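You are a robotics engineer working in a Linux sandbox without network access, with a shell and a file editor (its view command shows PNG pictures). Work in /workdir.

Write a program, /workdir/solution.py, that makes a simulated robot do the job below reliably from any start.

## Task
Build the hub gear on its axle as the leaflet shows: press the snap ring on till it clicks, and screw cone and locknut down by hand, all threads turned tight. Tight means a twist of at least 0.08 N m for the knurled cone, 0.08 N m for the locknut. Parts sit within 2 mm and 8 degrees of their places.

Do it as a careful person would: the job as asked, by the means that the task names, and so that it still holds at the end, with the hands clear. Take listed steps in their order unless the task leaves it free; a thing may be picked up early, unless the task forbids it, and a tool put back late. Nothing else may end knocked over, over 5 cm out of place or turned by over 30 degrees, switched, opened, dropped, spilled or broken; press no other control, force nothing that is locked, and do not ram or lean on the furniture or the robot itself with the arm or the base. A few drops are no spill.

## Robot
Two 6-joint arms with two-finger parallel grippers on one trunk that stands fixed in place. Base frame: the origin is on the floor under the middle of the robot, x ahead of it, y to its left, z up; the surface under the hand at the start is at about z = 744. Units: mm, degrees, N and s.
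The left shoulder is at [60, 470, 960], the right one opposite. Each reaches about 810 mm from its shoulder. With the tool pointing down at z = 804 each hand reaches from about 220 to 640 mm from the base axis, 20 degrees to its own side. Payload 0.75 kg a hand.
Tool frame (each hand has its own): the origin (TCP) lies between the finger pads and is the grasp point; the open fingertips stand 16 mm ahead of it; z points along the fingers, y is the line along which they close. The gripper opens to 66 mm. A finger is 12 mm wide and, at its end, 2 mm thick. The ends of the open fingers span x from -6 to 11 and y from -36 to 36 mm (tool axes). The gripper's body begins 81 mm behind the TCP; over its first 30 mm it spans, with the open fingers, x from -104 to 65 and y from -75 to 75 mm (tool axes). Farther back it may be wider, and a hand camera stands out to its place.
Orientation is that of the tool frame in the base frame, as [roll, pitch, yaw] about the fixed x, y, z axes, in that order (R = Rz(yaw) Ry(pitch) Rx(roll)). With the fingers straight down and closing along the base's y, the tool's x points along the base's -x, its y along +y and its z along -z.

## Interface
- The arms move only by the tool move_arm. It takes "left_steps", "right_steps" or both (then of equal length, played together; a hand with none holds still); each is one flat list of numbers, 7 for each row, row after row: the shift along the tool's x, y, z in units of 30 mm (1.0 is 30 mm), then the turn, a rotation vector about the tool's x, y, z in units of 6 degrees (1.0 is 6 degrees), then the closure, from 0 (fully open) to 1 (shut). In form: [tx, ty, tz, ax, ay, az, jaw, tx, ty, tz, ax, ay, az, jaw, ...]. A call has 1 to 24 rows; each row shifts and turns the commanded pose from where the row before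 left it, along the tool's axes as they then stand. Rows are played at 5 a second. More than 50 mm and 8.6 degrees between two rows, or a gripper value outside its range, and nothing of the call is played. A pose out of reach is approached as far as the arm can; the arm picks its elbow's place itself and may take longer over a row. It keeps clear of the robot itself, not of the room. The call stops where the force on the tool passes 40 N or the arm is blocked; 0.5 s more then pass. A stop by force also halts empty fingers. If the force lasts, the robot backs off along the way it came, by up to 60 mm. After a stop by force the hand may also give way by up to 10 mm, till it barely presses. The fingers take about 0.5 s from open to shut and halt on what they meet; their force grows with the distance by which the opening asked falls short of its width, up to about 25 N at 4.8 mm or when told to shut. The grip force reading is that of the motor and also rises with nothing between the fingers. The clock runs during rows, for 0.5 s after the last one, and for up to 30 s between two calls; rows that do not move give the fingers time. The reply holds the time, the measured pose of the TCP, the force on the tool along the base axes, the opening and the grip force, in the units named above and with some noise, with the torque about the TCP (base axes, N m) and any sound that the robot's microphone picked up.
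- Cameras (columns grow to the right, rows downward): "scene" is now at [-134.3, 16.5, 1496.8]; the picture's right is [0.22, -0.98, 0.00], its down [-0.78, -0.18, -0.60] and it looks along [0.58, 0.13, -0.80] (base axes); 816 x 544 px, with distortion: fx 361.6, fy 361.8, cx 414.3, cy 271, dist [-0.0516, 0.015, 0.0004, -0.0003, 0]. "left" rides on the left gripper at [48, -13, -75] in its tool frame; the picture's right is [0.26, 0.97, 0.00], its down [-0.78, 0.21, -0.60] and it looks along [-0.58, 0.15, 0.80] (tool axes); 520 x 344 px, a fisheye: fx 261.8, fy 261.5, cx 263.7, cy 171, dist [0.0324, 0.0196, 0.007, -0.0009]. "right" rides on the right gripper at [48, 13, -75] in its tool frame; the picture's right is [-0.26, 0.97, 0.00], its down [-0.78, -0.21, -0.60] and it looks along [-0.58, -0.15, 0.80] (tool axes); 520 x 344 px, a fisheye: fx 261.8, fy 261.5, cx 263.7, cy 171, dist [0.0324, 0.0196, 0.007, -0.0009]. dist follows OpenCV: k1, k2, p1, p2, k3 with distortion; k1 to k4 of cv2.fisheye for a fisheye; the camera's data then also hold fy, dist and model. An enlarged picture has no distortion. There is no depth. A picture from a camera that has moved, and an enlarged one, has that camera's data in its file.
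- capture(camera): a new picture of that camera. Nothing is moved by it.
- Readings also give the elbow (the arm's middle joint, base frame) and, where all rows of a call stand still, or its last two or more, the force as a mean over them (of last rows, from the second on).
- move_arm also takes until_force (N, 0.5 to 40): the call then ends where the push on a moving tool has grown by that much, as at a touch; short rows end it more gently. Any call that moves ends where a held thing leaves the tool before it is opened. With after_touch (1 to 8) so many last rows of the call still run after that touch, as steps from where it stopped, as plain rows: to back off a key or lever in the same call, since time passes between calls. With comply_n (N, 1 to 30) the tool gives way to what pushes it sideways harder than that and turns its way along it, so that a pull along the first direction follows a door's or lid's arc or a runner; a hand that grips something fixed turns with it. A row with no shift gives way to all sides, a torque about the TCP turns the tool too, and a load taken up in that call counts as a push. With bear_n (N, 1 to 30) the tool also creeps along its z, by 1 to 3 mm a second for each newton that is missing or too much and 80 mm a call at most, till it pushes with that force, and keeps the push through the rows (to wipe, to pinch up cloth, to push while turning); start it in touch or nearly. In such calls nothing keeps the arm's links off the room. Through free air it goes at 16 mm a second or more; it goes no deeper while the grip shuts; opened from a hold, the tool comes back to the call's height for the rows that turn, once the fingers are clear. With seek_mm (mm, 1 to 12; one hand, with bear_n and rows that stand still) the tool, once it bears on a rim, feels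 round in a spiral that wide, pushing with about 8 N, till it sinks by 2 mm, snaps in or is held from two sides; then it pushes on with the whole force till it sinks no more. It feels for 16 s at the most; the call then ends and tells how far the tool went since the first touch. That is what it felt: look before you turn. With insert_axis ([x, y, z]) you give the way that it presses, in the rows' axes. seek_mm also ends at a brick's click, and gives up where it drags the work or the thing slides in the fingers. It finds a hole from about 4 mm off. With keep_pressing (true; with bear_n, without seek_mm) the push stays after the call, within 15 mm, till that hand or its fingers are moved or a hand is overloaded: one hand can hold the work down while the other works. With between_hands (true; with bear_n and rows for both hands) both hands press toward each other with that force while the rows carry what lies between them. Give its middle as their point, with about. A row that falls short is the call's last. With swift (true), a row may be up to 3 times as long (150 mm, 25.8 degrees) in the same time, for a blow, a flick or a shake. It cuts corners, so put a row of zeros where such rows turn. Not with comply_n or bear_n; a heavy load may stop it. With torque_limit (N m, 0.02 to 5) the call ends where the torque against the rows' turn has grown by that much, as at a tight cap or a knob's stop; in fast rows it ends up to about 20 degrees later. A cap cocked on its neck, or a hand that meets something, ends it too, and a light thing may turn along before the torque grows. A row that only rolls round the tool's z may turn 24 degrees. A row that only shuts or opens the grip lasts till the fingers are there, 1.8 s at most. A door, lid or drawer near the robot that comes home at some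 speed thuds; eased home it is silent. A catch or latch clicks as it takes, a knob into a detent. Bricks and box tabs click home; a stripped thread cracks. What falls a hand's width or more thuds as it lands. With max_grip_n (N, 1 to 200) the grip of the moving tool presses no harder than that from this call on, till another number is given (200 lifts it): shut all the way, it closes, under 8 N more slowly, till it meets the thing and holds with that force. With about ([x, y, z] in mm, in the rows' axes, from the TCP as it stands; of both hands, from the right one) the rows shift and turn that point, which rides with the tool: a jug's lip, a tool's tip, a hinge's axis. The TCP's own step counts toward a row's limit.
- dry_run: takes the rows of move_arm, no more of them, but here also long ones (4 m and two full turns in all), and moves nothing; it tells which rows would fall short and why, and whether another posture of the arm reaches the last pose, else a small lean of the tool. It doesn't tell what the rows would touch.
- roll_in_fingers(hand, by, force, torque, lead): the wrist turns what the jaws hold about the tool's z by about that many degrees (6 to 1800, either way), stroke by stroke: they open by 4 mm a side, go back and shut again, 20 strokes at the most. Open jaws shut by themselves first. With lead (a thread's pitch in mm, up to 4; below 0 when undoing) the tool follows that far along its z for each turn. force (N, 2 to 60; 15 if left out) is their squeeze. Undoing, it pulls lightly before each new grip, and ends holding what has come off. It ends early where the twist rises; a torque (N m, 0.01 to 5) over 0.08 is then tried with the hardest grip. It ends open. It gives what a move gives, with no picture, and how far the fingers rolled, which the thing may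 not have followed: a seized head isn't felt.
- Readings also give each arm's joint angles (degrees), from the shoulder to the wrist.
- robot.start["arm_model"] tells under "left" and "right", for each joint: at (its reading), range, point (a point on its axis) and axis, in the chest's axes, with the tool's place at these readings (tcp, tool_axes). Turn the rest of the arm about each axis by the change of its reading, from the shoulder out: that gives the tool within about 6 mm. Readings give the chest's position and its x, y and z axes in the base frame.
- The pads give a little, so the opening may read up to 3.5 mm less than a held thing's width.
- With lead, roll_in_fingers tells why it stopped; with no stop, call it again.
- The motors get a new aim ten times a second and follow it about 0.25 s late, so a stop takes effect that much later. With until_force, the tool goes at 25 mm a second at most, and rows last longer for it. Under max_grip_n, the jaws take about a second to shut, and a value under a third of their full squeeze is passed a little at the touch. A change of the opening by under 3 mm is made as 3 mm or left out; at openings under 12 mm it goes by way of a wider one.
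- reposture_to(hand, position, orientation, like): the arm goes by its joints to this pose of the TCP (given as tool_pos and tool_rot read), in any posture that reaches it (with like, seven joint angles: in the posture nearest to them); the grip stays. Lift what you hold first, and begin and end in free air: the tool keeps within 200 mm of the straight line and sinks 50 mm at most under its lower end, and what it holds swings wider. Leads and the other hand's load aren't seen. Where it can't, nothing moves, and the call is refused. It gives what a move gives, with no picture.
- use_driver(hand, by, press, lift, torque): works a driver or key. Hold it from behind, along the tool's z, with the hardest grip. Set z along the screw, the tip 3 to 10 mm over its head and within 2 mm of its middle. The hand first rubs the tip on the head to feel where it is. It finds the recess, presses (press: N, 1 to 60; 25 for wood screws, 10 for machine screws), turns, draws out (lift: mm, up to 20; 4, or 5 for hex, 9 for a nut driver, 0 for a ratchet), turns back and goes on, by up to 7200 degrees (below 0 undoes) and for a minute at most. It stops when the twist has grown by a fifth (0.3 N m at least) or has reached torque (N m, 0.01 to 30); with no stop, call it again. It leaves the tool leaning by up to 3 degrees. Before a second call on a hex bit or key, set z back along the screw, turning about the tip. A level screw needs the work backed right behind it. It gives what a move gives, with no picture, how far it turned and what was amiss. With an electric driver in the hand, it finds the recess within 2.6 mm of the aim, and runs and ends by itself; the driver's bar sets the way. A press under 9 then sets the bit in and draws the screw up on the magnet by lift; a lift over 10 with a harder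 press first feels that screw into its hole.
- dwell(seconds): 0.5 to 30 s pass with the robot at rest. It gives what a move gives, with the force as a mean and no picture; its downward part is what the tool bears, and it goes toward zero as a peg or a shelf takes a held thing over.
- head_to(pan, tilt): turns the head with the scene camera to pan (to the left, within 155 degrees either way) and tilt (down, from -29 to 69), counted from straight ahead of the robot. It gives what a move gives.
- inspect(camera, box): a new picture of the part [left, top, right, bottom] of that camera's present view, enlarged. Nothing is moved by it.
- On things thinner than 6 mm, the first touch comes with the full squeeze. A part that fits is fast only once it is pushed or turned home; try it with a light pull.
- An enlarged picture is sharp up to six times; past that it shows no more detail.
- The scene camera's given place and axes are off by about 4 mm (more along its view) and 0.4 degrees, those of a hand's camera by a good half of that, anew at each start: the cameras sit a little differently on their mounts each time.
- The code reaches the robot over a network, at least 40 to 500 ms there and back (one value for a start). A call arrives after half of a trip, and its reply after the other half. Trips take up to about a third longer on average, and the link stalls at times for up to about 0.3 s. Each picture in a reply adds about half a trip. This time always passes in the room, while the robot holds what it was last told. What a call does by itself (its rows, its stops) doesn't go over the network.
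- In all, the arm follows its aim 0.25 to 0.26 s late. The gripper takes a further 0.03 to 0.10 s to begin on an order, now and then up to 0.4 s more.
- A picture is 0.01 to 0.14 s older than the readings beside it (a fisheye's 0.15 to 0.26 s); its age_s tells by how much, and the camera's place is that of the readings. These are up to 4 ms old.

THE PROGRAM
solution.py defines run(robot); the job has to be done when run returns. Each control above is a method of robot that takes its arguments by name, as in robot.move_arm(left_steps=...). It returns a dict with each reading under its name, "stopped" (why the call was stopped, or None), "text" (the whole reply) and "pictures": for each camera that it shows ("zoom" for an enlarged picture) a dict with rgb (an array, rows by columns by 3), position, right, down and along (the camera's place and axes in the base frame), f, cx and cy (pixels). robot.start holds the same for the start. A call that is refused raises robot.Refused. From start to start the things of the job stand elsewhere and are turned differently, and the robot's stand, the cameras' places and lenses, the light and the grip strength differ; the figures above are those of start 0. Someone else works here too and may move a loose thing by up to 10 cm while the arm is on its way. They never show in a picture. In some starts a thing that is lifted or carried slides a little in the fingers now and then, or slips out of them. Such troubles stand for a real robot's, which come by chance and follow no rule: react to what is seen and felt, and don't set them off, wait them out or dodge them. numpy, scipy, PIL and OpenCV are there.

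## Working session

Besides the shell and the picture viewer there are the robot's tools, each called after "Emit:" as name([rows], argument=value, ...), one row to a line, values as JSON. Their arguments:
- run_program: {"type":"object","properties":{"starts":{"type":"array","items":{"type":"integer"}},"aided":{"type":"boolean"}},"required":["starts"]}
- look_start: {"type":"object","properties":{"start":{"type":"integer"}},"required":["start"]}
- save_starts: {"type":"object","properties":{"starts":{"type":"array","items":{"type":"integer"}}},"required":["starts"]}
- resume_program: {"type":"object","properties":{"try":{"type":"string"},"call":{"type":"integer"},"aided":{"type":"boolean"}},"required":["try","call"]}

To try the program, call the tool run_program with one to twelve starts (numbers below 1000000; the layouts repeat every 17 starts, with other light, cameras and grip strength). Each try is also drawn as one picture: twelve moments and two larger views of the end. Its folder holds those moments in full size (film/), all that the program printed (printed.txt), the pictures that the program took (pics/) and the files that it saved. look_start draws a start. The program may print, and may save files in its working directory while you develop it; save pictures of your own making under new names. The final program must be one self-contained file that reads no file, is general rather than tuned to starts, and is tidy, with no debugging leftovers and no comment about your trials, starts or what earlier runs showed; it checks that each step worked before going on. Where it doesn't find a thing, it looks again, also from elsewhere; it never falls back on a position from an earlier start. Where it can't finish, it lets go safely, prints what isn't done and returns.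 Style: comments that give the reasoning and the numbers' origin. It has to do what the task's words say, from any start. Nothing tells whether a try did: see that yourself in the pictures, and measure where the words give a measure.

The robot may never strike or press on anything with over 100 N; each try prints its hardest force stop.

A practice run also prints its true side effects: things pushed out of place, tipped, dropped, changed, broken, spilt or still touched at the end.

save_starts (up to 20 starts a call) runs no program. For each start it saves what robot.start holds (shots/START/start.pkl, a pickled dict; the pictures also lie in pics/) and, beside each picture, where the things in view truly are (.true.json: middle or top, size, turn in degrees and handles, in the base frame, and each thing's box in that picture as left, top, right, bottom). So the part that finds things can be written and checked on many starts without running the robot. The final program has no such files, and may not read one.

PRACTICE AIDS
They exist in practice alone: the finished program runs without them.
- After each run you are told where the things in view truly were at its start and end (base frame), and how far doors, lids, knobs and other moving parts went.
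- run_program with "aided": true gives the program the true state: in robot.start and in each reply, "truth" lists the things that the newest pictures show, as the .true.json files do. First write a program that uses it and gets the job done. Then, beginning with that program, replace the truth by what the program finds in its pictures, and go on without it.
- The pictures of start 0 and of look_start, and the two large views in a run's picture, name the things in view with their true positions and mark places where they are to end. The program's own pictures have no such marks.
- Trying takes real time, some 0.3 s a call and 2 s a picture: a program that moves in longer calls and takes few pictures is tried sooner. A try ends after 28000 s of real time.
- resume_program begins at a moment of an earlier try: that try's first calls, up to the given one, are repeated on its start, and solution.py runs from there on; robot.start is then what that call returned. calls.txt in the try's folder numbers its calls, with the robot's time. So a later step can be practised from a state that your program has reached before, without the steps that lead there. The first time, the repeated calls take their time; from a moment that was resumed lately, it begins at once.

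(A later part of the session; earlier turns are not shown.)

```bash
cd /workdir; cat src/70_survey.py src/75_planning.py
```

```text
# ---------------------------------------------------------------------------------------------
# Moving about and keeping track of the parts.
# ---------------------------------------------------------------------------------------------

CRUISE = TABLE + AXLE_TOP + 22  # nothing that the hand has or holds travels lower than this


class Cell:
    """The robot at the bench: it travels, looks, and knows where the parts are."""

    def __init__(self, robot):
        self.robot = robot
        self.arms = [Arm(robot, side) for side in SHOULDERS]
        self.bench = self.scene = self.scene_fix = None
        self.first_views = []  # the head's pictures of the untouched bench, to tell later what has changed
        self.refuted = []  # (kind, place) where a close look found no such part

    def start(self):
        for arm in self.arms:
            arm.jump(arm.rest_pose)
        calibration = Calibration(self.arms, self.seek_axle())
        for arm in self.arms:
            self.bench = Bench(calibration.axle)
            seen = 0
            for k, T in enumerate(calibration.viewpoints(arm)):
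                self.travel(arm, T, rest=4)
                if sum(a is arm for a, _ in calibration.fingers) < 1 + (k > 2):
                    calibration.see_fingers(arm)
                seen += calibration.see_stand(arm)
                calibration.solve()
                if seen == 7:
                    break
            if seen < 4:
                raise Trouble(f"the {arm.side} hand's camera does not make out the axle stand")
            print(arm.side, arm.errors, calibration.axle[:3, 3], np.abs(calibration.left).max())  #dbg
            self.park(arm)
        self.bench = Bench(calibration.axle)
        self.stands = [(a.side, q, T) for a, q, T in calibration.stands], [(a.side, T) for a, T in calibration.fingers]  #dbg
        self.align_head()
        self.survey()

    def face(self, point):
        way = point - self.robot.start["pictures"]["scene"]["position"]
        reply = self.robot.head_to(pan=heading(way), tilt=min(69, heading([norm(way[:2]), -way[2]])))
        self.scene = reply["pictures"].get("scene") or self.robot.capture(camera="scene")["pictures"]["scene"]
        self.scene_fix = np.eye(4)

    def scene_view(self, points):
        box = box_around(self.scene, self.scene_fix @ camera_pose(self.scene), points, 2)
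        picture = self.robot.inspect(camera="scene", box=box)["pictures"]["zoom"]
        return View(picture, self.scene_fix @ camera_pose(picture))

    def seek_axle(self):
        """Look over all of the bench that the arms can reach, the middle first."""
        for y in (0, 300, -300):
            self.face(np.array([450, y, TABLE]))
            axle = find_axle(self.scene_view([[450 + a, y + b, TABLE] for a, b in rectangle(260, 310)]))
            if axle is not None:
                self.face(axle[:3, 3])
                return axle
        raise Trouble("the axle stand was not found")

    def raised(self, arm, T, height=CRUISE):
        """The pose over T with all of the hand above a height. Where that is too far off, the hand
        leans outward."""
        points = arm.outline(OPENING)
        out = unit((T[:3, 3] - SHOULDERS[arm.side]) * [1, 1, 0])
        least = min(28, np.nan_to_num(joints(arm.side, T)[2], nan=28) - 0.1)
        for lean in range(0, 60, 2):
            high = turned(T, lean * np.cross(out, UP), apply(T, PADS))
            high = shifted(high, max(0, height - apply(high, points)[:, 2].min()) * UP)
            if joints(arm.side, high)[2] > least:
                return high
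        raise Trouble("a pose is out of reach")

    def ascent(self, arm, T):
        """Joint readings from a pose up to cruising height."""
        lowest = apply(T, arm.outline(OPENING))[:, 2].min()
        heights = np.linspace(lowest, CRUISE, max(int((CRUISE - lowest) / 20), 0) + 2)
        return [arm.readings_for(self.raised(arm, T, height)) for height in heights]

    def travel(self, arm, goal, opening=None, rest=2):
        """Up to cruising height, across by the joints, and straight down."""
        path, down = self.ascent(arm, arm.wanted)[1:], self.ascent(arm, goal)[::-1]
        start, end = path[-1], down[0]
        length = norm(arm.true_pose(start)[:3, 3] - arm.true_pose(end)[:3, 3])
        count = int(max((np.abs(end - start) / [4, 4, 4, 8, 8, 8]).max(), length / 35)) + 1
        across = [arm.readings_for(self.raised(arm, arm.true_pose(start + (end - start) * k / count)))
                  for k in range(count + 1)]
        # The arm cuts corners, so it pauses at both.
        arm.go(path + across + down, opening, rest)
        if arm.astray():
            arm.jump(goal)

    def park(self, arm):
        if norm(arm.tool[:3, 3] - arm.rest_pose[:3, 3]) > 30:
            self.travel(arm, arm.rest_pose, rest=0)

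    def take(self, arm):
        """Clear the space for this arm."""
        for other in self.arms:
            if other is not arm:
                self.park(other)

    def note(self, found):
        """Give the best of the candidates to the parts whose places are not known. Pins and pawls come
        last, since a corner of a larger part can look like one."""
        for merit, kind, T in sorted(found, key=lambda f: (f[1] in (PIN, PAWL_KIND), -f[0])):
            lost = [p for p in self.bench.parts if p.kind is kind and p.T is None]
            middle = kind.middle(T)
            taken = any(norm((p.kind.middle(p.T) - middle)[:2]) < 0.8 * (p.kind.radius + kind.radius)
                        for p in self.bench.known())
            on_stand = np.abs(apply(inverse(self.bench.axle), middle)[:2]).max() < 32
            doubt = 0.15 * sum(k is kind and norm(place - T[:3, 3]) < 8 for k, place in self.refuted)
            if lost and merit - doubt > {PIN: 0.88, PLANET: 0.68}.get(kind, 0.82) and not taken and not on_stand:
                lost[0].T = T
                print(f'   found {kind.name} {merit:.2f}', apply(inverse(self.bench.axle), T[:3, 3]), round(yaw_of(T)), round(lean_of(T)))  #dbg

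    def missing(self):
        return [kind for kind in KINDS if any(p.kind is kind and p.T is None for p in self.bench.parts)]

    def align_head(self):
        """Correct the head camera's given pose, so that it sees the axle where the hands do."""
        axle = self.bench.axle
        view = self.scene_view(apply(axle, [[x, y, z] for x, y in rectangle(50, 50) for z in (0, 110)]))
        T = slide(view, AXLE, [axle], 25, shrink=1)
        T = refine([(view, ())], AXLE, T, spread(8, 0.3, 0.6, 5), axle, reaches=(3, 2, 2)).T
        self.scene_fix = axle @ inverse(T)

    def standing(self):
        return [(AXLE, self.bench.axle, 0.5)] + [(p.kind.shape, p.T, 0.5) for p in self.bench.known()]

    def visit(self, point, distance, shunned=None):
        """Bring a hand's camera to where it has a clear view of a point, if need be from another
        side than a place that it has tried. Returns that arm."""
        best = (np.inf, None, None)
        for arm, tilt, roll, more in product(self.arms, range(-20, 45, 10), range(-135, 136, 45), (0, 40, 80)):
            R = hand_rotation(heading(point - SHOULDERS[arm.side]), tilt, roll)
            T = viewpoint(arm, R, point, distance + more)
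            eye = (T @ arm.mount())[:3, 3]
            cost = 1 - unit(eye - point)[2] + more / 100 + abs(roll) / 1000 + 1 / max(arm.room(T), 0.1)
            cost += 0 if shunned is None else 2 * unit(eye - point) @ unit(shunned - point)
            if arm.room(T) > 2 and cost < best[0] and self.bench.clearance(apply(T, hand_points(OPENING))) > 15:
                cost += 2 * any(shape.hides(apply(inverse(place), [point + 8 * unit(eye - point)]),
                                            apply(inverse(place), eye), 3)[0] for shape, place, _ in self.standing())
                best = (cost, arm, T) if cost < best[0] and not self.bench.over_axle(T) else best
        if best[1] is None:
            raise Trouble("a place cannot be looked at")
        self.take(best[1])
        self.travel(best[1], best[2], OPENING)
        return best[1]

    def examine(self, point, floors, doubt, shunned=None):
        """Look closely for the missing parts, in any attitude, around a point."""
        size = max(math.hypot(kind.radius, kind.height / 2) for kind in self.missing())
        arm = self.visit(point, 130 + doubt, shunned)
        view = arm.look(point, size + doubt)
        hiders = self.bench.hiders(view, point, size + doubt) + [arm.fingers(1)]
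        found = [(kind, locate_fallen(view, kind, point, floor, hiders, doubt)) for kind in self.missing() for floor in floors]
        found = [(kind, T) for kind, T in found if agreement(view, kind.shape, T, hiders) > 0.55 and not self.bench.inside(kind, T)]
        print('   examine', point, [(k.name, round(agreement(view, k.shape, T, hiders), 2), round(evidence(view, k.shape, T, hiders)), round(lean_of(T))) for k, T in found])  #dbg
        show('examine', view, [(k.shape, T, hiders) for k, T in found])  #dbg
        dump('examine', arm, view, self.missing()[0], pose(point), hiders, floors)  #dbg
        if found:
            kind, T = max(found, key=lambda f: evidence(view, f[0].shape, f[1], hiders))
            next(p for p in self.bench.parts if p.kind is kind and p.T is None).T = T
        return view.camera[:3, 3]

    def sweep(self):
        """Go over the mat with the hands' cameras, for what the head does not see."""
        bench = self.bench
        for x, y in product((-150, -20, 100), (0, 130, -130)):
            if self.missing():
                point = apply(bench.axle, [x, y, 0])
                arm = self.visit(point, 250)
                view = arm.look([point + polar(105, a) for a in range(0, 360, 45)], 1)
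                self.note(spot(view, bench.axle, self.missing(), self.standing() + [arm.fingers(2)]))
                show('search', view, [(p.kind.shape, p.T) for p in bench.known()])  #dbg

    def survey(self):
        """Find the parts that are missing or have moved: first from the head, then with the hands."""
        bench, floor = self.bench, self.bench.axle[2, 3]
        for arm in self.arms:
            self.park(arm)
        boxes = [(x - 20, y, 122, 142) for x, y in rectangle(85, 105)] + [(-20, 0, 300, 450)]
        views = [self.scene_view(apply(bench.axle, [[x + a, y + b, 5] for a, b in rectangle(*half)])) for x, y, *half in boxes]
        pairs, self.first_views = list(zip(views, self.first_views)), self.first_views or views
        for view, before in pairs[:4]:
            changed = changes(view, before)
            for part in bench.known():
                patch = changed[footprint(view, apply(part.T, part.kind.rims))]
                if not part.built and patch.size > 40 and patch.mean() > 0.25:
                    part.T = None
        lost = [p for p in bench.parts if p.T is None]
        print('   lost', [p.kind.name for p in lost])  #dbg
        self.note([found for view in views[:4] for found in spot(view, bench.axle, self.missing(), self.standing())])
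        # What has moved may have fallen, so the head's guess only tells where to look.
        places = [p.kind.middle(p.T) for p in lost if p.T is not None and pairs]
        for part in lost * bool(pairs):
            part.T = None
        places += [place for view, before in pairs for place in strays(view, before, bench)[:4]]
        for view, before in pairs: show('change', View(dict(rgb=view.rgb * (0.5 + 0.5 * changes(view, before)[..., None]), f=1, cx=0, cy=0), np.eye(4)))  #dbg
        for k, place in enumerate(places):
            near = [other for other in places[:k]] + [p.kind.middle(p.T) for p in lost if p.T is not None]
            if self.missing() and all(norm((place - other)[:2]) > 9 for other in near):
                self.examine(place, [floor], 14)
        eye = None
        for _ in range(3 * bool(pairs)):
            if self.missing():
                top = max([floor + 30] + [p.T[2, 3] + p.kind.height for p in bench.known() if p.built])
                eye = self.examine(apply(bench.axle, [0, 0, top - floor]), [top - 12, top], 30, eye)
        self.sweep()
        print('   missing', [k.name for k in self.missing()])  #dbg


# ---------------------------------------------------------------------------------------------
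# Choosing which hand takes which part, and how.
# ---------------------------------------------------------------------------------------------

RELAY = 3.0  # the cost of laying a part down on its way, to take it anew


class Seat:
    """Where a part belongs: its pose in the frame of its host (None: the axle), the height over
    that at which it meets something to slide onto, and from how high it may be let go."""

    def __init__(self, host, local, mouth=0.0, drop=0.0):
        self.host, self.local, self.mouth, self.drop = host, local, mouth, drop
        self.costs = self.lifts = None


class Plan:
    def __init__(self, cost, arm, part, grip, tilt, seat=None, turn=0.0, lift=0.0):
        self.cost, self.arm, self.part, self.grip, self.tilt = cost, arm, part, grip, tilt
        self.seat, self.turn, self.lift = seat, turn, lift

    @property
    def hold(self):
        return grip_pose(self.part.kind, self.grip, self.tilt)

    @property
    def tool(self):
        return self.part.T @ self.hold


class Planner(Cell):
    def seat_pose(self, seat):
        return (self.bench.axle if seat.host is None else seat.host.T) @ seat.local

    def rate_seat(self, part, seat):
        lifts = np.linspace(0, seat.drop, math.ceil(seat.drop / 1.5) + 1)
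        seat.costs, seat.lifts = self.bench.grip_costs(self.arms, part, self.seat_pose(seat), seat.mouth + RUN_UP,
                                                       lifts, 3, 2.5 if seat.mouth else 1)
        if part.kind is PAWL_KIND and seat.mouth:
            seat.costs[:, 2:] = np.inf
        return seat.costs.min()

    def match(self, part, costs, seat):
        """The best way to take a part, whose grips have these costs, straight to a seat."""
        kind, best = part.kind, Plan(np.inf, None, part, None, None)
        for turn in range(0, 360, kind.turn):
            shift = round(turn / 360 * len(kind.grips))
            total = costs + np.roll(seat.costs, -shift, 1)
            a, g, t = np.unravel_index(total.argmin(), total.shape)
            if total[a, g, t] < best.cost:
                best = Plan(total[a, g, t], self.arms[a], part, kind.grips[g], TILTS[t], seat, turn,
                            seat.lifts[(g + shift) % len(kind.grips), t])
        return best

    def stopovers(self, part, arms, toppled=False):
        """A few roomy places on the mat that these arms reach well, as seats. A toppled part may
        also be laid on its side there, to face a way from which it can be stood up."""
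        def badness(spot):
            return 40 / min(spot[1], 30) + sum(max(norm((spot[0] - SHOULDERS[a.side])[:2]) - 470, 0) / 40 for a in arms)

        kind, chosen = part.kind, []
        for point, _ in sorted(self.bench.free_spots(part), key=badness):
            if len(chosen) < 3 + 2 * toppled and all(norm(point - other) > 30 + 20 * toppled for other in chosen):
                chosen.append(point)
        attitudes = [rot_z(yaw) for yaw in range(0, kind.turn, 30 if kind is PAWL_KIND else 360 if kind is SNAP_RING else 60)]
        attitudes += [rot_z(yaw) @ R for R in kind.falls if toppled and R is not ON_HEAD for yaw in range(0, 360, 45)]
        seats = [Seat(None, inverse(self.bench.axle) @ settled(kind, R, point, point[2]), drop=2.0)
                 for point in chosen for R in attitudes]
        return [seat for seat in seats if self.rate_seat(part, seat) < np.inf]

    def relay(self, part, costs, seat):
        """The first move of the easiest way to a seat over up to three stopovers, with the cost of all of it."""
        ends = [self.arms[c.min((1, 2)).argmin()] for c in (costs, seat.costs)]
        stops, onward = self.stopovers(part, ends, lean_of(part.T) > 45), copy(seat)
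        for _ in range(3):
            rests = [self.match(part, stop.costs, onward).cost for stop in stops]
            onward.costs = np.min([seat.costs] + [stop.costs + rest for stop, rest in zip(stops, rests)], 0)
        firsts = [self.match(part, costs, stop) for stop in stops]
        return min([(np.inf, None)] + [(first.cost + rest, first) for first, rest in zip(firsts, rests)], key=lambda f: f[0])

    def make_room(self, part):
        """The move that takes away a neighbour which keeps the hands from a part, or None."""
        others = [p for p in self.bench.known(part) if not p.built]
        for other in sorted(others, key=lambda p: norm((p.T - part.T)[:3, 3]) - p.kind.radius)[:4]:
            place, other.T = other.T, None
            helps = self.bench.grip_costs(self.arms, part, part.T)[0].min() < np.inf
            other.T = place
            costs = self.bench.grip_costs(self.arms, other, place)[0]
            if helps and costs.min() < np.inf:
                stops = self.stopovers(other, [self.arms[costs.min((1, 2)).argmin()]])
                plans = [self.match(other, costs, stop) for stop in stops]
                if plans:
                    return min(plans, key=lambda plan: plan.cost)
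        return None

    def choose(self, parts, seats):
        """The next move: the easiest one of the best pairing of parts and seats. Where no one grip
        suits both ends, the move goes to a stopover on the mat."""
        picks = {part: self.bench.grip_costs(self.arms, part, part.T)[0] for part in parts}
        plans = {(part, seat): self.match(part, picks[part], seat) for part in parts for seat in seats}

        def cost(pair):
            # A part that lies on the hub is in the way of the others, so it goes first.
            urgent = pair[0].T[2, 3] > TABLE + 25
            return min(plans[pair].cost, picks[pair[0]].min() + pair[1].costs.min() + RELAY, 100) - 50 * urgent

        pairings = [list(zip(order, others)) for order in permutations(parts) for others in permutations(seats)]
        part, seat = min(min(pairings, key=lambda pairs: sum(map(cost, pairs))), key=cost)
        best = plans[part, seat]
        print('  choose', part.kind.name, f'direct {best.cost:.1f} pick {picks[part].min():.1f} seat {seat.costs.min():.1f} lean {lean_of(part.T):.0f}')  #dbg
        if picks[part].min() == np.inf:
            best = self.make_room(part) or best
        elif picks[part].min() + seat.costs.min() + RELAY < best.cost:
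            total, first = self.relay(part, picks[part], seat)
            best = first if total < best.cost else best
        if best.cost == np.inf:
            raise Trouble(f"no hand can take the {part.kind.name} to its place")
        return best
```

```bash
cd /workdir; cat src/80_handling.py src/85_fastening.py
```

```text
# ---------------------------------------------------------------------------------------------
# Picking parts up and putting them in their places. Each arm keeps an error of its own of some
# tenths of a mm, so the hand that does a job measures both the part and the place with its camera.
# ---------------------------------------------------------------------------------------------

class Fitter(Planner):
    def sight(self, arm, part, T, margin):
        """A close-up of a part at T, with what may hide it."""
        kind = part.kind
        middle = kind.middle(T)
        view = arm.look(middle, math.hypot(kind.radius, kind.height / 2) + margin)
        if view is None:
            raise Trouble(f"the {kind.name} is out of the camera's view")
        hiders = self.bench.hiders(view, middle, kind.radius, self.bench.family(part))
        return view, hiders + ([arm.fingers(0.1)] if part is arm.part else arm.hiders(0.8))

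    def see_loose(self, arm, part):
        kind, floor = part.kind, self.bench.axle[2, 3]
        view, hiders = self.sight(arm, part, part.T, 14)
        T, score = part.T, 0.0
        if lean_of(T) < 30 and T[2, 3] < floor + 16:
            T = locate(view, kind, part.T[:3, 3], self.bench.axle, hiders, 8, 3)
            T = refine([(view, hiders)], kind.shape, T, spread(3, 3, 6, 0.7 + lean_of(T) / 10), reaches=(6, 4, 3, 2)).T
            score = agreement(view, kind.shape, T, hiders)
        if score < 0.62:
            other = locate_fallen(view, kind, kind.middle(part.T), kind.lowest(part.T), hiders, 10)
            merit = agreement(view, kind.shape, other, hiders)
            T, score = (other, merit) if merit > max(score + 0.05, 0.52) else (T, score)
        show('far ' + kind.name, view, [(kind.shape, T, hiders)], f'{score:.2f}')  #dbg
        print(f'    loose {kind.name} score {score:.2f} lean {lean_of(T):.0f}', pose_step(T, part.T)[:3], T[:3, 3])  #dbg
        dump('loose', arm, view, kind, T, hiders, self.bench.axle[2, 3])  #dbg
        if score < 0.42:
            self.refuted.append((kind, part.T[:3, 3]))
            part.T = None
            raise Trouble(f"the {kind.name} is not where it was")
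        part.T = T

    def see_held(self, arm):
        """Measure how the part lies in the fingers; it may have slid."""
        kind, expected = arm.part.kind, arm.tool @ arm.held
        view, hiders = self.sight(arm, arm.part, expected, 6)
        if arm.width < 3:
            raise Trouble(f"the {kind.name} has slipped out of the hand")
        prior = spread(1.0, 1.2, 4, 0.6)
        T = refine([(view, hiders)], kind.shape, expected, prior, reaches=(12, 8, 5, 3, 2, 2)).T
        score = agreement(view, kind.shape, T, hiders)
        if score < 0.7:
            guesses = [turned(guess, angle * arm.tool[:3, 1], apply(arm.tool, PADS))
                       for guess in twists(kind, expected, 9) for angle in (0, -4, 4, -8, 8)]
            other, merit = lock_on(view, kind.shape, guesses, 6, hiders, spread(2, 2, 4), expected)
            T, score = (other, merit) if merit > score + 0.08 else (T, score)
        show('held ' + kind.name, view, [(kind.shape, T, hiders)], f'{score:.2f}')  #dbg
        print(f'    held {kind.name} score {score:.2f} w {arm.width}', pose_step(inverse(arm.tool) @ T, arm.held))  #dbg
        dump('held', arm, view, kind, T, hiders, expected[2, 3])  #dbg
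        if score < 0.3:
            raise Trouble(f"the {kind.name} does not lie in the hand as it should")
        arm.held = inverse(arm.tool) @ T

    def see_stand(self, arm):
        axle = self.bench.axle
        view = arm.look(apply(axle, [[x, y, 0] for x, y in rectangle(32, 32)] + [[0, 0, AXLE_TOP]]), 4)
        if view is None:
            return axle
        hiders = [(p.kind.shape, p.T, 0.7) for p in self.bench.known() if p.built] + arm.hiders(1.5)
        fit = refine([(view, hiders)], AXLE, axle, spread(0.8, 0.08, 0.3, 0.4), reaches=(6, 4, 3, 2))
        show('stand', view, [(AXLE, fit.T, hiders)], f'{fit.share:.2f}')  #dbg
        print(f'    stand share {fit.share:.2f} n {fit.count}', pose_step(fit.T, axle))  #dbg
        return fit.T

    def see_built(self, arm, part):
        """Measure a part that sits on the axle, with all that it bears: it has some play there and
        may have turned. A far turn is believed only if it fits clearly better."""
        kind, shape = part.kind, Shape()
        for member in self.bench.family(part):
            shape.add(member.kind.shape, inverse(part.T) @ member.T)
        view, hiders = self.sight(arm, part, part.T, 4)
        expected = pose(self.seat_pose(part.seat)[:3, 3], rot_z(yaw_of(part.T)))
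        (T, score), (other, merit) = (lock_on(view, shape, twists(kind, expected, span, step), 2, hiders,
                                              spread(0.8, 0.3, 3, 0.4), expected) for span, step in ((8, 1), (90, 1.3)))
        if evidence(view, shape, other, hiders) > evidence(view, shape, T, hiders) + 20:
            T, score = other, merit
        dump('built', arm, view, kind, T, hiders, expected[2, 3])  #dbg
        show('built ' + kind.name, view, [(shape, T, hiders)], f'{score:.2f}')  #dbg
        print(f'    built {kind.name} score {score:.2f}', pose_step(T, self.seat_pose(part.seat)))  #dbg
        self.bench.move(part, T)
        return T

    def see_host(self, arm, seat):
        if not seat.mouth:
            return self.bench.axle
        return self.see_stand(arm) if seat.host is None else self.see_built(arm, seat.host)

    def see_over(self, arm, part, T, span, twist=9):
        """The pose of a part that is expected at T or up to a span higher, or None if it is not seen."""
        kind = part.kind
        view, hiders = self.sight(arm, part, shifted(T, span / 2 * UP), 3 + span / 2)
        guesses = [shifted(guess, height * UP) for guess in twists(kind, T, twist) for height in np.arange(0, span + 1, 2)]
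        seen, score = lock_on(view, kind.shape, guesses, 2.5, hiders, spread(0.6, 2, 4, 3), T)
        show('check ' + kind.name, view, [(kind.shape, seen, hiders)], f'{score:.2f}')  #dbg
        print(f'    check {kind.name} score {score:.2f}', pose_step(seen, T))  #dbg
        dump('check', arm, view, kind, seen, hiders, T[2, 3])  #dbg
        return seen if score > 0.45 else None

    def way_in(self, arm, goal, width):
        """The line along which the hand, with what it holds, best comes down to a pose."""
        lines, costs = zip(*arm.slants(goal))
        steps = np.array([[height * line for height in (7, 14, RUN_UP)] for line in lines])
        clear = self.bench.clearance(apply(goal, arm.outline(width)) + steps[:, :, None]).min(1)
        return lines[np.argmin(costs + 6 / np.clip(clear, 0.1, 6))]

    def hover(self, plan):
        kind = plan.part.kind
        self.take(plan.arm)
        self.travel(plan.arm, shifted(plan.tool, max(RUN_UP, kind.height - kind.tip + 20) * UP), OPENING)

    def grasp(self, plan):
        """Come down over a part with open fingers and shut them on it. For a part that lies flat on
        the mat, they go on till they touch that."""
        arm, part, width = plan.arm, plan.part, plan.grip.width
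        grounded = apply(plan.tool, hand_points(width))[:, 2].min() < self.bench.axle[2, 3] + 0.5
        allowed = 2.5 if grounded else min(1.8, (part.kind.height - part.kind.tip) / 3)
        for leniency in (1, 1, 1.3, 1.6):
            arm.opening = opening_for(width)
            arm.approach(plan.tool, PADS, self.way_in(arm, plan.tool, arm.opening), 1.5 * grounded)
            miss = apply(arm.tool, PADS) - apply(plan.tool, PADS)
            print('    shut: miss', miss, 'grounded' * bool(grounded))  #dbg
            if norm(miss[:2]) < 2 * leniency and -3 * leniency < miss[2] < allowed * leniency:
                arm.send([], 0, rest=1)
                break
            arm.go([arm.q] + arm.line(shifted(plan.tool, RUN_UP * UP), arm.tool, 6))
        print(f'    shut: width {arm.width} of {width}')  #dbg
        # The pads give, so the opening reads about 1 mm less than the part is wide.
        if abs(arm.width + 1 - width) > 2:
            arm.go([arm.q], opening_for(width), rest=3)
            arm.rise(30)
            raise Trouble(f"the fingers did not get hold of the {part.kind.name}")
        arm.held = inverse(arm.tool) @ part.T
        arm.held[1, 3] -= apply(arm.held, [*plan.grip.point, part.kind.tip])[1]

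    def pick(self, plan):
        """Take a loose part. The close look may call for another grip, and that for another look.
        Returns the plan as it was carried out, or None if the part lies so otherwise that it fails."""
        part, kind = plan.part, plan.part.kind
        for firmness in (1, 2, 4, 8):
            self.hover(plan)
            before, tool = plan, plan.tool
            self.see_loose(plan.arm, part)
            # A round part's yaw is arbitrary, so the grips are compared by where they put the hand.
            turn = 3 - ((part.T @ grip_poses(kind))[..., :3, :3] * tool[:3, :3]).sum((-1, -2))
            other = np.array([0.6 * (arm is not plan.arm) + np.minimum(25 * turn, 0.6) for arm in self.arms])
            plan = self.match(part, self.bench.grip_costs(self.arms, part, part.T)[0] + firmness * other, plan.seat)
            if plan.cost > before.cost + 4 + firmness:
                return None
            change = pose_step(plan.tool, tool)
            if plan.arm is before.arm and norm(change[3:]) < 25 and norm(change[:3]) < 10:
                break
        else:
            return None
        print(f'  pick {kind.name} {plan.arm.side} cost {plan.cost:.1f} b {plan.grip.bearing:.0f} tilt {plan.tilt} turn {plan.turn} lift {plan.lift:.1f} slope {plan.grip.slope}')  #dbg
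        self.grasp(plan)
        plan.arm.part, part.T = part, None
        plan.arm.rise(25, rest=2)
        self.see_held(plan.arm)
        return plan

    def aim(self, plan, host=None):
        """The tool pose that has the held part in its seat."""
        arm, seat = plan.arm, plan.seat
        T = self.seat_pose(seat) if host is None else host @ seat.local
        twist = yaw_of(plan.hold @ arm.held) if plan.part.kind.turn < 10 else 0
        return T @ pose(rotation=rot_z(plan.turn + twist)) @ inverse(arm.held)

    def sink(self, arm, goal, point, lag, beyond):
        """Go straight down to a pose, aiming so far beyond it. The soft arm pushes with about 1.3 N for
        each mm that it falls behind, so it gives up at a lag. Returns by how much it misses the pose."""
        miss = apply(arm.tool, point) - apply(goal, point)
        height = miss[2]
        trace = []  #dbg
        while True:
            trace.append((height, miss[2] - height))  #dbg
            step = min(lag - max(miss[2] - height, 0), max(miss[2] + 0.3, height + beyond), 4.5)
            if step < 1:
                print('    sink', *[f'{h:.0f}:{l:.1f}' for h, l in trace], miss[:2])  #dbg
                return miss
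            arm.shift(-step * UP)
            height, miss = height - step, apply(arm.tool, point) - apply(goal, point)

    def insert(self, plan):
        """Bring the held part into its seat; where it lands on the rim, look again and try again.
        Returns the pose of the seat."""
        arm, seat, name = plan.arm, plan.seat, plan.part.kind.name
        lift = plan.lift * bool(seat.mouth)  # on the mat, the fingers may as well touch
        # Parts that go beside the axle first come down a little farther from it.
        away = (self.seat_pose(seat) - self.bench.axle)[:3, 3] * [1, 1, 0]
        away = 4 * unit(away) * (10 < norm(away) < 25)
        self.travel(arm, shifted(self.aim(plan), (seat.mouth + RUN_UP) * UP + away))
        # If two tries at the place as it is seen miss, the next ones go round it.
        for attempt, aside in enumerate([0 * UP] * 2 + [polar(r, 144 * k + 40 * r) for r in (0.8, 1.5) for k in range(5)]):
            self.see_held(arm)
            if seat.mouth and lean_of(plan.hold @ arm.held) > 14:
                raise Trouble(f"the {name} has tipped in the fingers")
            host = self.see_host(arm, seat)
            goal, point, leeway = self.aim(plan, host), arm.held[:3, 3], attempt / 8
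            entry = shifted(goal, max(seat.mouth, lift + 1) * UP)
            arm.approach(shifted(entry, aside), point, self.way_in(arm, entry, arm.width), 1.0)
            miss = self.sink(arm, shifted(goal, lift * UP), point, 4.5 + attempt // 4 * 1.5, 0 if lift else 2.5)
            print(f'    attempt {attempt}: above {miss[2]:.1f} lift {lift:.1f} mouth {seat.mouth:.0f}')  #dbg
            if not seat.mouth and miss[2] < 3 + plan.lift + attempt:
                return host @ seat.local
            # A part that is let go before it has entered has to hang right over its place.
            guided = miss[2] + lift < seat.mouth - 2.2
            if seat.mouth and miss[2] < 1.6 + leeway and (guided or norm(miss[:2]) < 0.8 + leeway):
                # If it has met a rim, it may have been pushed up through the fingers instead.
                self.see_held(arm)
                if (arm.tool @ arm.held)[2, 3] < apply(arm.tool, point)[2] + 1.5:
                    return host @ seat.local
            arm.go([arm.q] + arm.line(shifted(goal, (seat.mouth + RUN_UP) * UP), arm.tool, 6), rest=2)
        raise Trouble(f"the {name} does not go into its place")

    def let_go(self, arm, width):
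        """Take the push off, open a little and rise."""
        arm.go([arm.q], rest=0)
        arm.send([], opening_for(width, 3), rest=1)
        arm.part = None
        arm.rise(30, rest=2)

    def sits(self, T, place):
        """The tolerance is 2 mm and 8 degrees; sideways, the play of the part's host adds to it."""
        return norm((T - place)[:2, 3]) < 2.6 and abs((T - place)[2, 3]) < 1.9 and lean_of(T) < 6

    def put(self, plan):
        """Set the held part down and see whether it sits. One that does not stays a loose part."""
        arm, part, seat = plan.arm, plan.part, plan.seat
        place = self.insert(plan)
        T = arm.tool @ arm.held
        part.T = pose(place[:3, 3], rot_z(yaw_of(T))) if seat.mouth else settled(part.kind, T[:3, :3], part.kind.middle(T), self.bench.axle[2, 3])
        self.let_go(arm, plan.grip.width)
        if not seat.mouth:
            return
        for again in range(2):
            arm = self.visit(part.kind.middle(part.T), 140, arm.camera[:3, 3]) if again else arm
            seen = self.see_over(arm, part, shifted(part.T, -2 * UP), min(seat.mouth, 8) + 2)
            if seen is not None and self.sits(seen, place):
                part.T, part.seat = pose(place[:3, 3], rot_z(yaw_of(seen))), seat
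                return
        print('NOT SEATED', part.kind.name)  #dbg
        part.T = seen
        if seen is None:
            raise Trouble(f"the {part.kind.name} is not seen in its place")


# ---------------------------------------------------------------------------------------------
# Turning, pressing and screwing parts that sit on the axle.
# ---------------------------------------------------------------------------------------------

PITCH = 1.0
THREADS = {CONE: 98.0, NUT: 107.0}  # the heights at which they come to bear
# The twist is read from the wrist's motor, whose friction adds up to 0.1 N m; 0.08 are asked for.
# A seated thread takes 0.007 N m a degree, so steps of 15 degrees end under 0.35 N m.
TIGHT = 0.19


class Fastener(Fitter):
    def stroke(self, plan, angle, push=0.0):
        """Swing the gripped part about its axis and let go. With a push it is on a thread, and goes
        in steps. Tells whether it came tight: the twist has to last over a further small step."""
        arm, start, axis = plan.arm, plan.arm.tool, plan.part.T[:3, 3]
        done, strained = 0.0, 0
        twists = []  #dbg
        while strained == 1 or not strained and done < abs(angle) - 1:
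            step = 4 if strained else min(abs(angle) - done, 15 if push else 360)
            angles = np.sign(angle) * np.linspace(done, done + step, math.ceil(step / 7.6) + 1)[1:]
            path = [arm.readings_for(shifted(turned(start, a * UP, axis), bool(push) * a / 360 * PITCH * UP)) for a in angles]
            arm.send([arm.lead(arm.bearing_down(q, PADS, push)) for q in path], rest=0 if push else 1)
            done, strained = done + step, (strained + 1) * (push and arm.twist > TIGHT)
            twists.append(arm.twist)  #dbg
        print('    twists', *np.round(twists, 2), 'w', arm.width, arm.heard, (apply(arm.tool, PADS) - apply(start, PADS)))  #dbg
        turn = wrap(yaw_of(arm.tool @ arm.held) - yaw_of(plan.part.T))
        self.bench.move(plan.part, plan.part.T @ pose(rotation=rot_z(turn)))
        self.let_go(arm, plan.grip.width)
        return strained == 2

    def plan_stroke(self, part, angle, lift=0):
        """The grip for the longest easy stroke, up to an angle, on a part that sits on the axle."""
        kind = part.kind
        costs = worst = self.bench.grip_costs(self.arms, part, part.T, RUN_UP, (lift,), gap=4, care=0.5)[0]
        step, best = math.copysign(360 / len(kind.grips), angle), None
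        for k in range(1, math.ceil(angle / step - 0.01) + 1):
            worst = np.maximum(worst, np.roll(costs, -k * int(np.sign(angle)), 1))
            a, g, t = np.unravel_index(worst.argmin(), worst.shape)
            if best and worst[a, g, t] > costs.min() + 1.5:
                break
            best = Plan(worst[a, g, t], self.arms[a], part, kind.grips[g], TILTS[t], turn=step * min(k, angle / step))
        if best.cost == np.inf:
            raise Trouble(f"no hand can reach the {kind.name}")
        print(f'  stroke {kind.name} {best.arm.side} by {best.turn:.0f} tilt {best.tilt} cost {best.cost:.1f}')  #dbg
        return best

    def turn(self, part, yaw):
        """Turn a part that sits on the axle to a yaw."""
        for _ in range(6):
            if abs(wrap(yaw - yaw_of(part.T))) < 3:
                return
            plan = self.plan_stroke(part, wrap(yaw - yaw_of(part.T)))
            self.hover(plan)
            self.see_built(plan.arm, part)
            self.grasp(plan)
            self.stroke(plan, plan.turn)
            self.see_built(plan.arm, part)

    def clicked(self):
        return any(sound in arm.heard for arm in self.arms for sound in ("snap", "click"))

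    def press_home(self, ring):
        """Push the snap ring down with both fingertips till it clicks; that takes about 21 N."""
        plan = self.plan_stroke(ring, 6, lift=4)
        arm, T = plan.arm, self.seat_pose(ring.seat)
        for _ in range(3):
            if self.clicked():
                return
            self.hover(plan)
            seen = self.see_over(arm, ring, shifted(T, -2 * UP), 6)
            if seen is None:
                raise Trouble("the snap ring is not on the driver")
            # The lower corners of the fingertips go on the wire's crest, clear of the driver's wall.
            corners, R = PADS + [np.clip(plan.tilt / 2, -5, 5), 0, 0], plan.tool[:3, :3]
            goal = pose(seen[:3, 3] + (SNAP_RING.height + 1) * UP - R @ corners, R)
            arm.opening = 37
            arm.approach(goal, corners, self.way_in(arm, goal, arm.opening))
            touch = arm.q
            for force in range(4, 33, 4):
                arm.send([arm.lead(arm.bearing_down(touch, corners, force))], rest=2)
                print('    press', force, apply(arm.tool, corners) - apply(goal, corners), arm.reply[arm.side + '_ft_force'], arm.heard)  #dbg
                if self.clicked():
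                    break
            arm.go([arm.q])
            arm.rise(30)
        if not self.clicked():
            raise Trouble("the snap ring does not click")

    def see_on_thread(self, arm, part):
        """Measure how far down a threaded part is. Returns how far it has still to go."""
        home = self.bench.axle[2, 3] + THREADS[part.kind]
        low = pose([*self.bench.axle[:2, 3], max(home - 1, part.T[2, 3] - 3)], part.T[:3, :3])
        seen = self.see_over(arm, part, low, 6, 30)
        if seen is None:
            raise Trouble(f"the {part.kind.name} is not seen on the thread")
        part.T = pose(seen[:3, 3], rot_z(yaw_of(seen)))
        return seen[2, 3] - home

    def screw_down(self, part):
        """Run a threaded part down clockwise, stroke by stroke, till it is tight at its height."""
        kind, turns = part.kind, 0.0
        while turns < 16:
            plan = self.plan_stroke(part, -300)
            self.hover(plan)
            left = self.see_on_thread(plan.arm, part)
            self.grasp(plan)
            tight = self.stroke(plan, plan.turn, push=2.0)
            turns -= plan.turn / 360
            print(f'    left {left:.1f} turns {turns:.1f} tight {tight}')  #dbg
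            if tight and self.see_on_thread(plan.arm, part) < 1.8:
                return
        raise Trouble(f"the {kind.name} does not come tight")
```

```bash
cd /workdir; cat src/90_job.py; cat dev/dbg.py; cat dev/build.py
```

```text
# ---------------------------------------------------------------------------------------------
# The job, in the leaflet's order.
# ---------------------------------------------------------------------------------------------

class Job(Fastener):
    def top(self, kind):
        return [p for p in self.bench.parts if p.kind is kind and p.built][-1]

    def on_axle(self, height, mouth=AXLE_TOP, drop=2.0):
        """A seat around the axle, turned as the leaflet draws it."""
        return [Seat(None, pose([0, 0, height], rot_z(-90)), mouth - height, drop)]

    def on(self, kind, point, mouth, drop, yaws=(0,)):
        """Seats at a point of a built part, repeated at these angles about its axis."""
        return [Seat(self.top(kind), pose(rotation=rot_z(yaw)) @ pose(point), mouth, drop) for yaw in yaws]

    def steps(self):
        """Each kind of part with its seats; heights were measured on the kit."""
        yield CAGE, self.on_axle(29, 53, 4)
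        yield CARRIER, self.on_axle(35, SUN_TOP)
        yield PIN, self.on(CARRIER, [0, PIN_CIRCLE, 3], 7, 3, (0, 120, 240))
        yield PLANET, self.on(CARRIER, [0, PIN_CIRCLE, 10], 13, 4, (0, 120, 240))
        yield GEAR_RING, self.on_axle(45)
        yield PAWL_KIND, self.on(GEAR_RING, [0, POCKET_RADIUS, 17], 5, 1, (0, 180))
        yield CLUTCH, self.on_axle(62)
        yield BALL_RING, self.on(GEAR_RING, [0, 0, 17], 13, 2)
        yield CAGE, self.on(BALL_RING, [0, 0, 16], 5, 3)
        yield DRIVER, self.on_axle(76)
        yield DUST_RING, self.on(DRIVER, [0, 0, 12], 10, 2)
        yield SPROCKET, self.on(DRIVER, [0, 0, 15], 7, 2)
        # The last three come to rest short of their places: on the catch, and on the thread's start.
        yield SNAP_RING, self.on(DRIVER, [0, 0, 19.7], 2.5, 1.5)
        yield CONE, self.on_axle(104)
        yield NUT, self.on_axle(113, drop=0)

    def ease(self, part, seat):
        """The hand can hardly reach over the axle into the carrier's far hole, so the carrier is
        turned by a third, which leaves it standing as before."""
        host, start = seat.host, seat.host.T
        yaws = [-90 + 120 * (round((yaw_of(start) + 90) / 120) + k) for k in (-1, 1)]
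        costs = []
        for yaw in yaws:
            self.bench.move(host, pose(start[:3, 3], rot_z(yaw)))
            costs.append(self.rate_seat(part, seat))
        self.bench.move(host, start)
        self.turn(host, yaws[np.argmin(costs)])
        self.rate_seat(part, seat)

    def fill(self, kind, seats):
        """Get one more part into one of these free seats, or a step nearer to it."""
        parts = [p for p in self.bench.known() if p.kind is kind and not p.built]
        if not parts:
            raise Trouble(f"no {kind.name} is to be seen")
        for part, seat in product(parts, seats):
            if self.sits(part.T, self.seat_pose(seat)):
                part.seat = seat
                return
        costs = [self.rate_seat(parts[0], seat) for seat in seats]
        if kind in (PIN, PLANET) and min(costs) > 5:
            self.ease(parts[0], seats[np.argmin(costs)])
        plan = self.pick(self.choose(parts, seats))
        if plan is not None:
            self.put(plan)

    def lay_down(self, arm):
        """Put what the hand holds on a free place of the mat, in the grip that it has."""
        part = arm.part
        likeness = (grip_poses(part.kind)[..., :3, :3] * arm.held[:3, :3].T).sum((-1, -2))
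        costs = np.array([np.where((other is arm) & (likeness == likeness.max()), 0, np.inf) for other in self.arms])
        plans = [self.match(part, costs, seat) for seat in self.stopovers(part, [arm], bool(part.kind.falls))]
        plans = sorted((plan for plan in plans if plan.cost < np.inf), key=lambda plan: plan.cost)
        if not plans:
            raise Trouble(f"there is no place to lay the {part.kind.name} down")
        self.put(plans[0])

    def free_hands(self):
        for arm in self.arms:
            arm.send([], rest=2)
            if arm.part is not None and arm.width > 3:
                self.lay_down(arm)
            if arm.part is None and arm.opening == 0:
                self.let_go(arm, arm.width)
            arm.part = None
            self.travel(arm, self.raised(arm, arm.wanted))
            arm.jump(self.raised(arm, arm.wanted, CRUISE + 20))
            self.park(arm)

    def fasten(self, part):
        if part.kind is SNAP_RING:
            self.press_home(part)
        elif part.kind in THREADS:
            self.screw_down(part)

    def build(self, kind, seats):
        """One step of the leaflet. After any trouble, the hands are freed and the bench is looked over."""
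        troubles, upset = 0, False
        for arm in self.arms:
            arm.heard = ""
        for _ in range(12 + 6 * len(seats)):
            try:
                if upset:
                    self.free_hands()
                    self.survey()
                upset, free = False, [seat for seat in seats if all(p.seat is not seat for p in self.bench.parts)]
                if not free:
                    return self.fasten(self.top(kind))
                self.fill(kind, free)
                checkpoint(self.robot, self, f'{sum(p.built for p in self.bench.parts):02d}_{self.robot.n}')  #dbg
            except (Trouble, self.robot.Refused) as trouble:
                print(f"Trouble: {trouble}.")
                checkpoint(self.robot, self, f't_{self.robot.n}')  #dbg
                troubles, upset = troubles + 1, True
                if troubles > 4 + 2 * len(seats):
                    break
        raise Trouble(f"the {kind.name} could not be fitted")


def run(robot):
    robot = Counted(robot)  #dbg
    job = Job(robot)
    try:
        job.start()
        checkpoint(robot, job, '00')  #dbg
        for kind, seats in job.steps():
            job.build(kind, seats)
        print("Done: the hub is built, the snap ring has clicked, and cone and locknut are tight.")
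    except (Trouble, robot.Refused) as trouble:
        print(f"Not done: {trouble}, so this and all later steps of the leaflet are left.")
    except Exception:  #dbg
        import traceback; print('Not done: crash'); print(traceback.format_exc()); return  #dbg
    try:
        job.free_hands()
    except (Trouble, robot.Refused) as trouble:
        print(f"Not done: the hands are not back at rest, since {trouble}.")
import pickle, os, time
np.set_printoptions(suppress=True,linewidth=200,precision=2)
LOG=[]
def overlay(view,items,scale=1,gain=1.0):
    im=np.clip(view.rgb[:,:,::-1]*gain,0,255).astype(np.uint8).copy()
    if scale!=1: im=cv2.resize(im,None,fx=scale,fy=scale,interpolation=cv2.INTER_CUBIC)
    cols=[(0,255,0),(255,0,255),(0,255,255),(0,0,255),(255,255,0)]
    for i,it in enumerate(items):
        shape,T=it[:2]; others=it[2] if len(it)>2 else ()
        p,t,_=view.visible(shape,T,others)
        for u,v in view.project(p):
            if abs(u)<5000 and abs(v)<5000: cv2.circle(im,(int(round(((u+.5)*scale-.5)*16)),int(round(((v+.5)*scale-.5)*16))),12,cols[i%5],-1,cv2.LINE_AA,4)
    return im
def grid(ims,cols,w=None):
    if w: ims=[cv2.resize(i,(w,int(w*i.shape[0]/i.shape[1])),interpolation=cv2.INTER_AREA if w<i.shape[1] else cv2.INTER_CUBIC) for i in ims]
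    H=max(i.shape[0] for i in ims); W=max(i.shape[1] for i in ims)
    ims=[cv2.copyMakeBorder(i,0,H-i.shape[0],0,W-i.shape[1],0) for i in ims]
    while len(ims)%cols: ims.append(ims[0]*0)
    return np.vstack([np.hstack(ims[i:i+cols]) for i in range(0,len(ims),cols)])
def label(im,s,y=14):
    cv2.putText(im,s,(3,y),0,0.45,(0,0,0),3); cv2.putText(im,s,(3,y),0,0.45,(0,255,255),1); return im
_N=[0]
def show(name,view,items=(),text=''):
    if view is None or not os.path.exists('pics') and 'runs' not in os.getcwd(): return
    os.makedirs('dbg',exist_ok=True); _N[0]+=1
    cv2.imwrite('dbg/%03d_%s.jpg'%(_N[0],name.replace(' ','-')),label(overlay(view,items,gain=1.15),text,30),[1,88])
    return _N[0]

class Counted:
    """wraps the robot: counts calls so that checkpoints know their call number"""
    def __init__(s,r,n=0): s._r=r; s.n=n; s.start=r.start; s.Refused=r.Refused
    def __getattr__(s,name):
        f=getattr(s._r,name)
        def g(**k):
            s.n+=1; return f(**k)
        return g
class _P(pickle.Pickler):
    def persistent_id(s,o):
        if isinstance(o,Counted): return ('robot',)
        if isinstance(o,Kind): return ('kind',o.name)
        if isinstance(o,type) and o.__name__ in globals() and globals()[o.__name__] is o and o.__module__==Kind.__module__: return ('class',o.__name__)
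        if isinstance(o,Grip):
            for k in KINDS:
                for i,g in enumerate(k.grips):
                    if g is o: return ('grip',k.name,i)
def checkpoint(robot,obj,name):
    os.makedirs('ck',exist_ok=True)
    with open(f'ck/{name}.pkl','wb') as f: _P(f).dump((robot.n,robot.start['pictures'],obj))
    print(f'== checkpoint {name} call {robot.n}')
def restore(robot,path):
    class U(pickle.Unpickler):
        def persistent_load(s,p):
            if p[0]=='robot': return robot
            if p[0]=='class': return globals()[p[1]]
            k=[k for k in KINDS if k.name==p[1]][0]
            return k if p[0]=='kind' else k.grips[p[2]]
    n,pics,obj=U(open(path,'rb')).load(); robot.n=n; robot.start=dict(robot.start,pictures=pics); return obj
_print=print
def print(*a,**k):
    """dev builds: indented lines go to log.txt only"""
    if os.getcwd()!='/workdir':
        with open('log.txt','a') as f: _print(*a,**k,file=f)
        if not (a and isinstance(a[0],str) and a[0].startswith(('Trouble','Not','Done','RESULT'))): return
    _print(*a,**k)
def dump(tag,arm,view,kind,T,hiders,truez=None):
    """keeps what is needed to redo a fit offline"""
    def nm(s):
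        if s is AXLE: return 'axle'
        for k in KINDS:
            if k.shape is s: return k.name
        return ('fingers',arm.width+1.3*(arm.part is not None))
    with open('fits.pkl','ab') as f:
        pickle.dump(dict(tag=tag,png=cv2.imencode('.png',view.rgb.astype(np.uint8))[1],side=arm.side,camera=view.camera,f=view.f,centre=view.centre,kind=kind.name,T=T,hiders=[(nm(s),P,g) for s,P,g in hiders],truez=truez,tool=arm.tool,width=arm.width),f)
import glob,sys
final='final' in sys.argv
out=''
for f in sorted(glob.glob('/workdir/src/[0-9]*.py')):
    for l in open(f):
        if final and l.rstrip().endswith('#dbg'): continue
        out+=l
extra=[a for a in sys.argv[1:] if a.endswith('.py')]
if not final: out+='\n\n'+open('/workdir/dev/dbg.py').read()
for e in extra: out+='\n\n'+open(e).read()
open('/workdir/solution.py','w').write(out.rstrip()+'\n')
compile(out,'solution.py','exec'); print(len(out.splitlines()),'lines')
```

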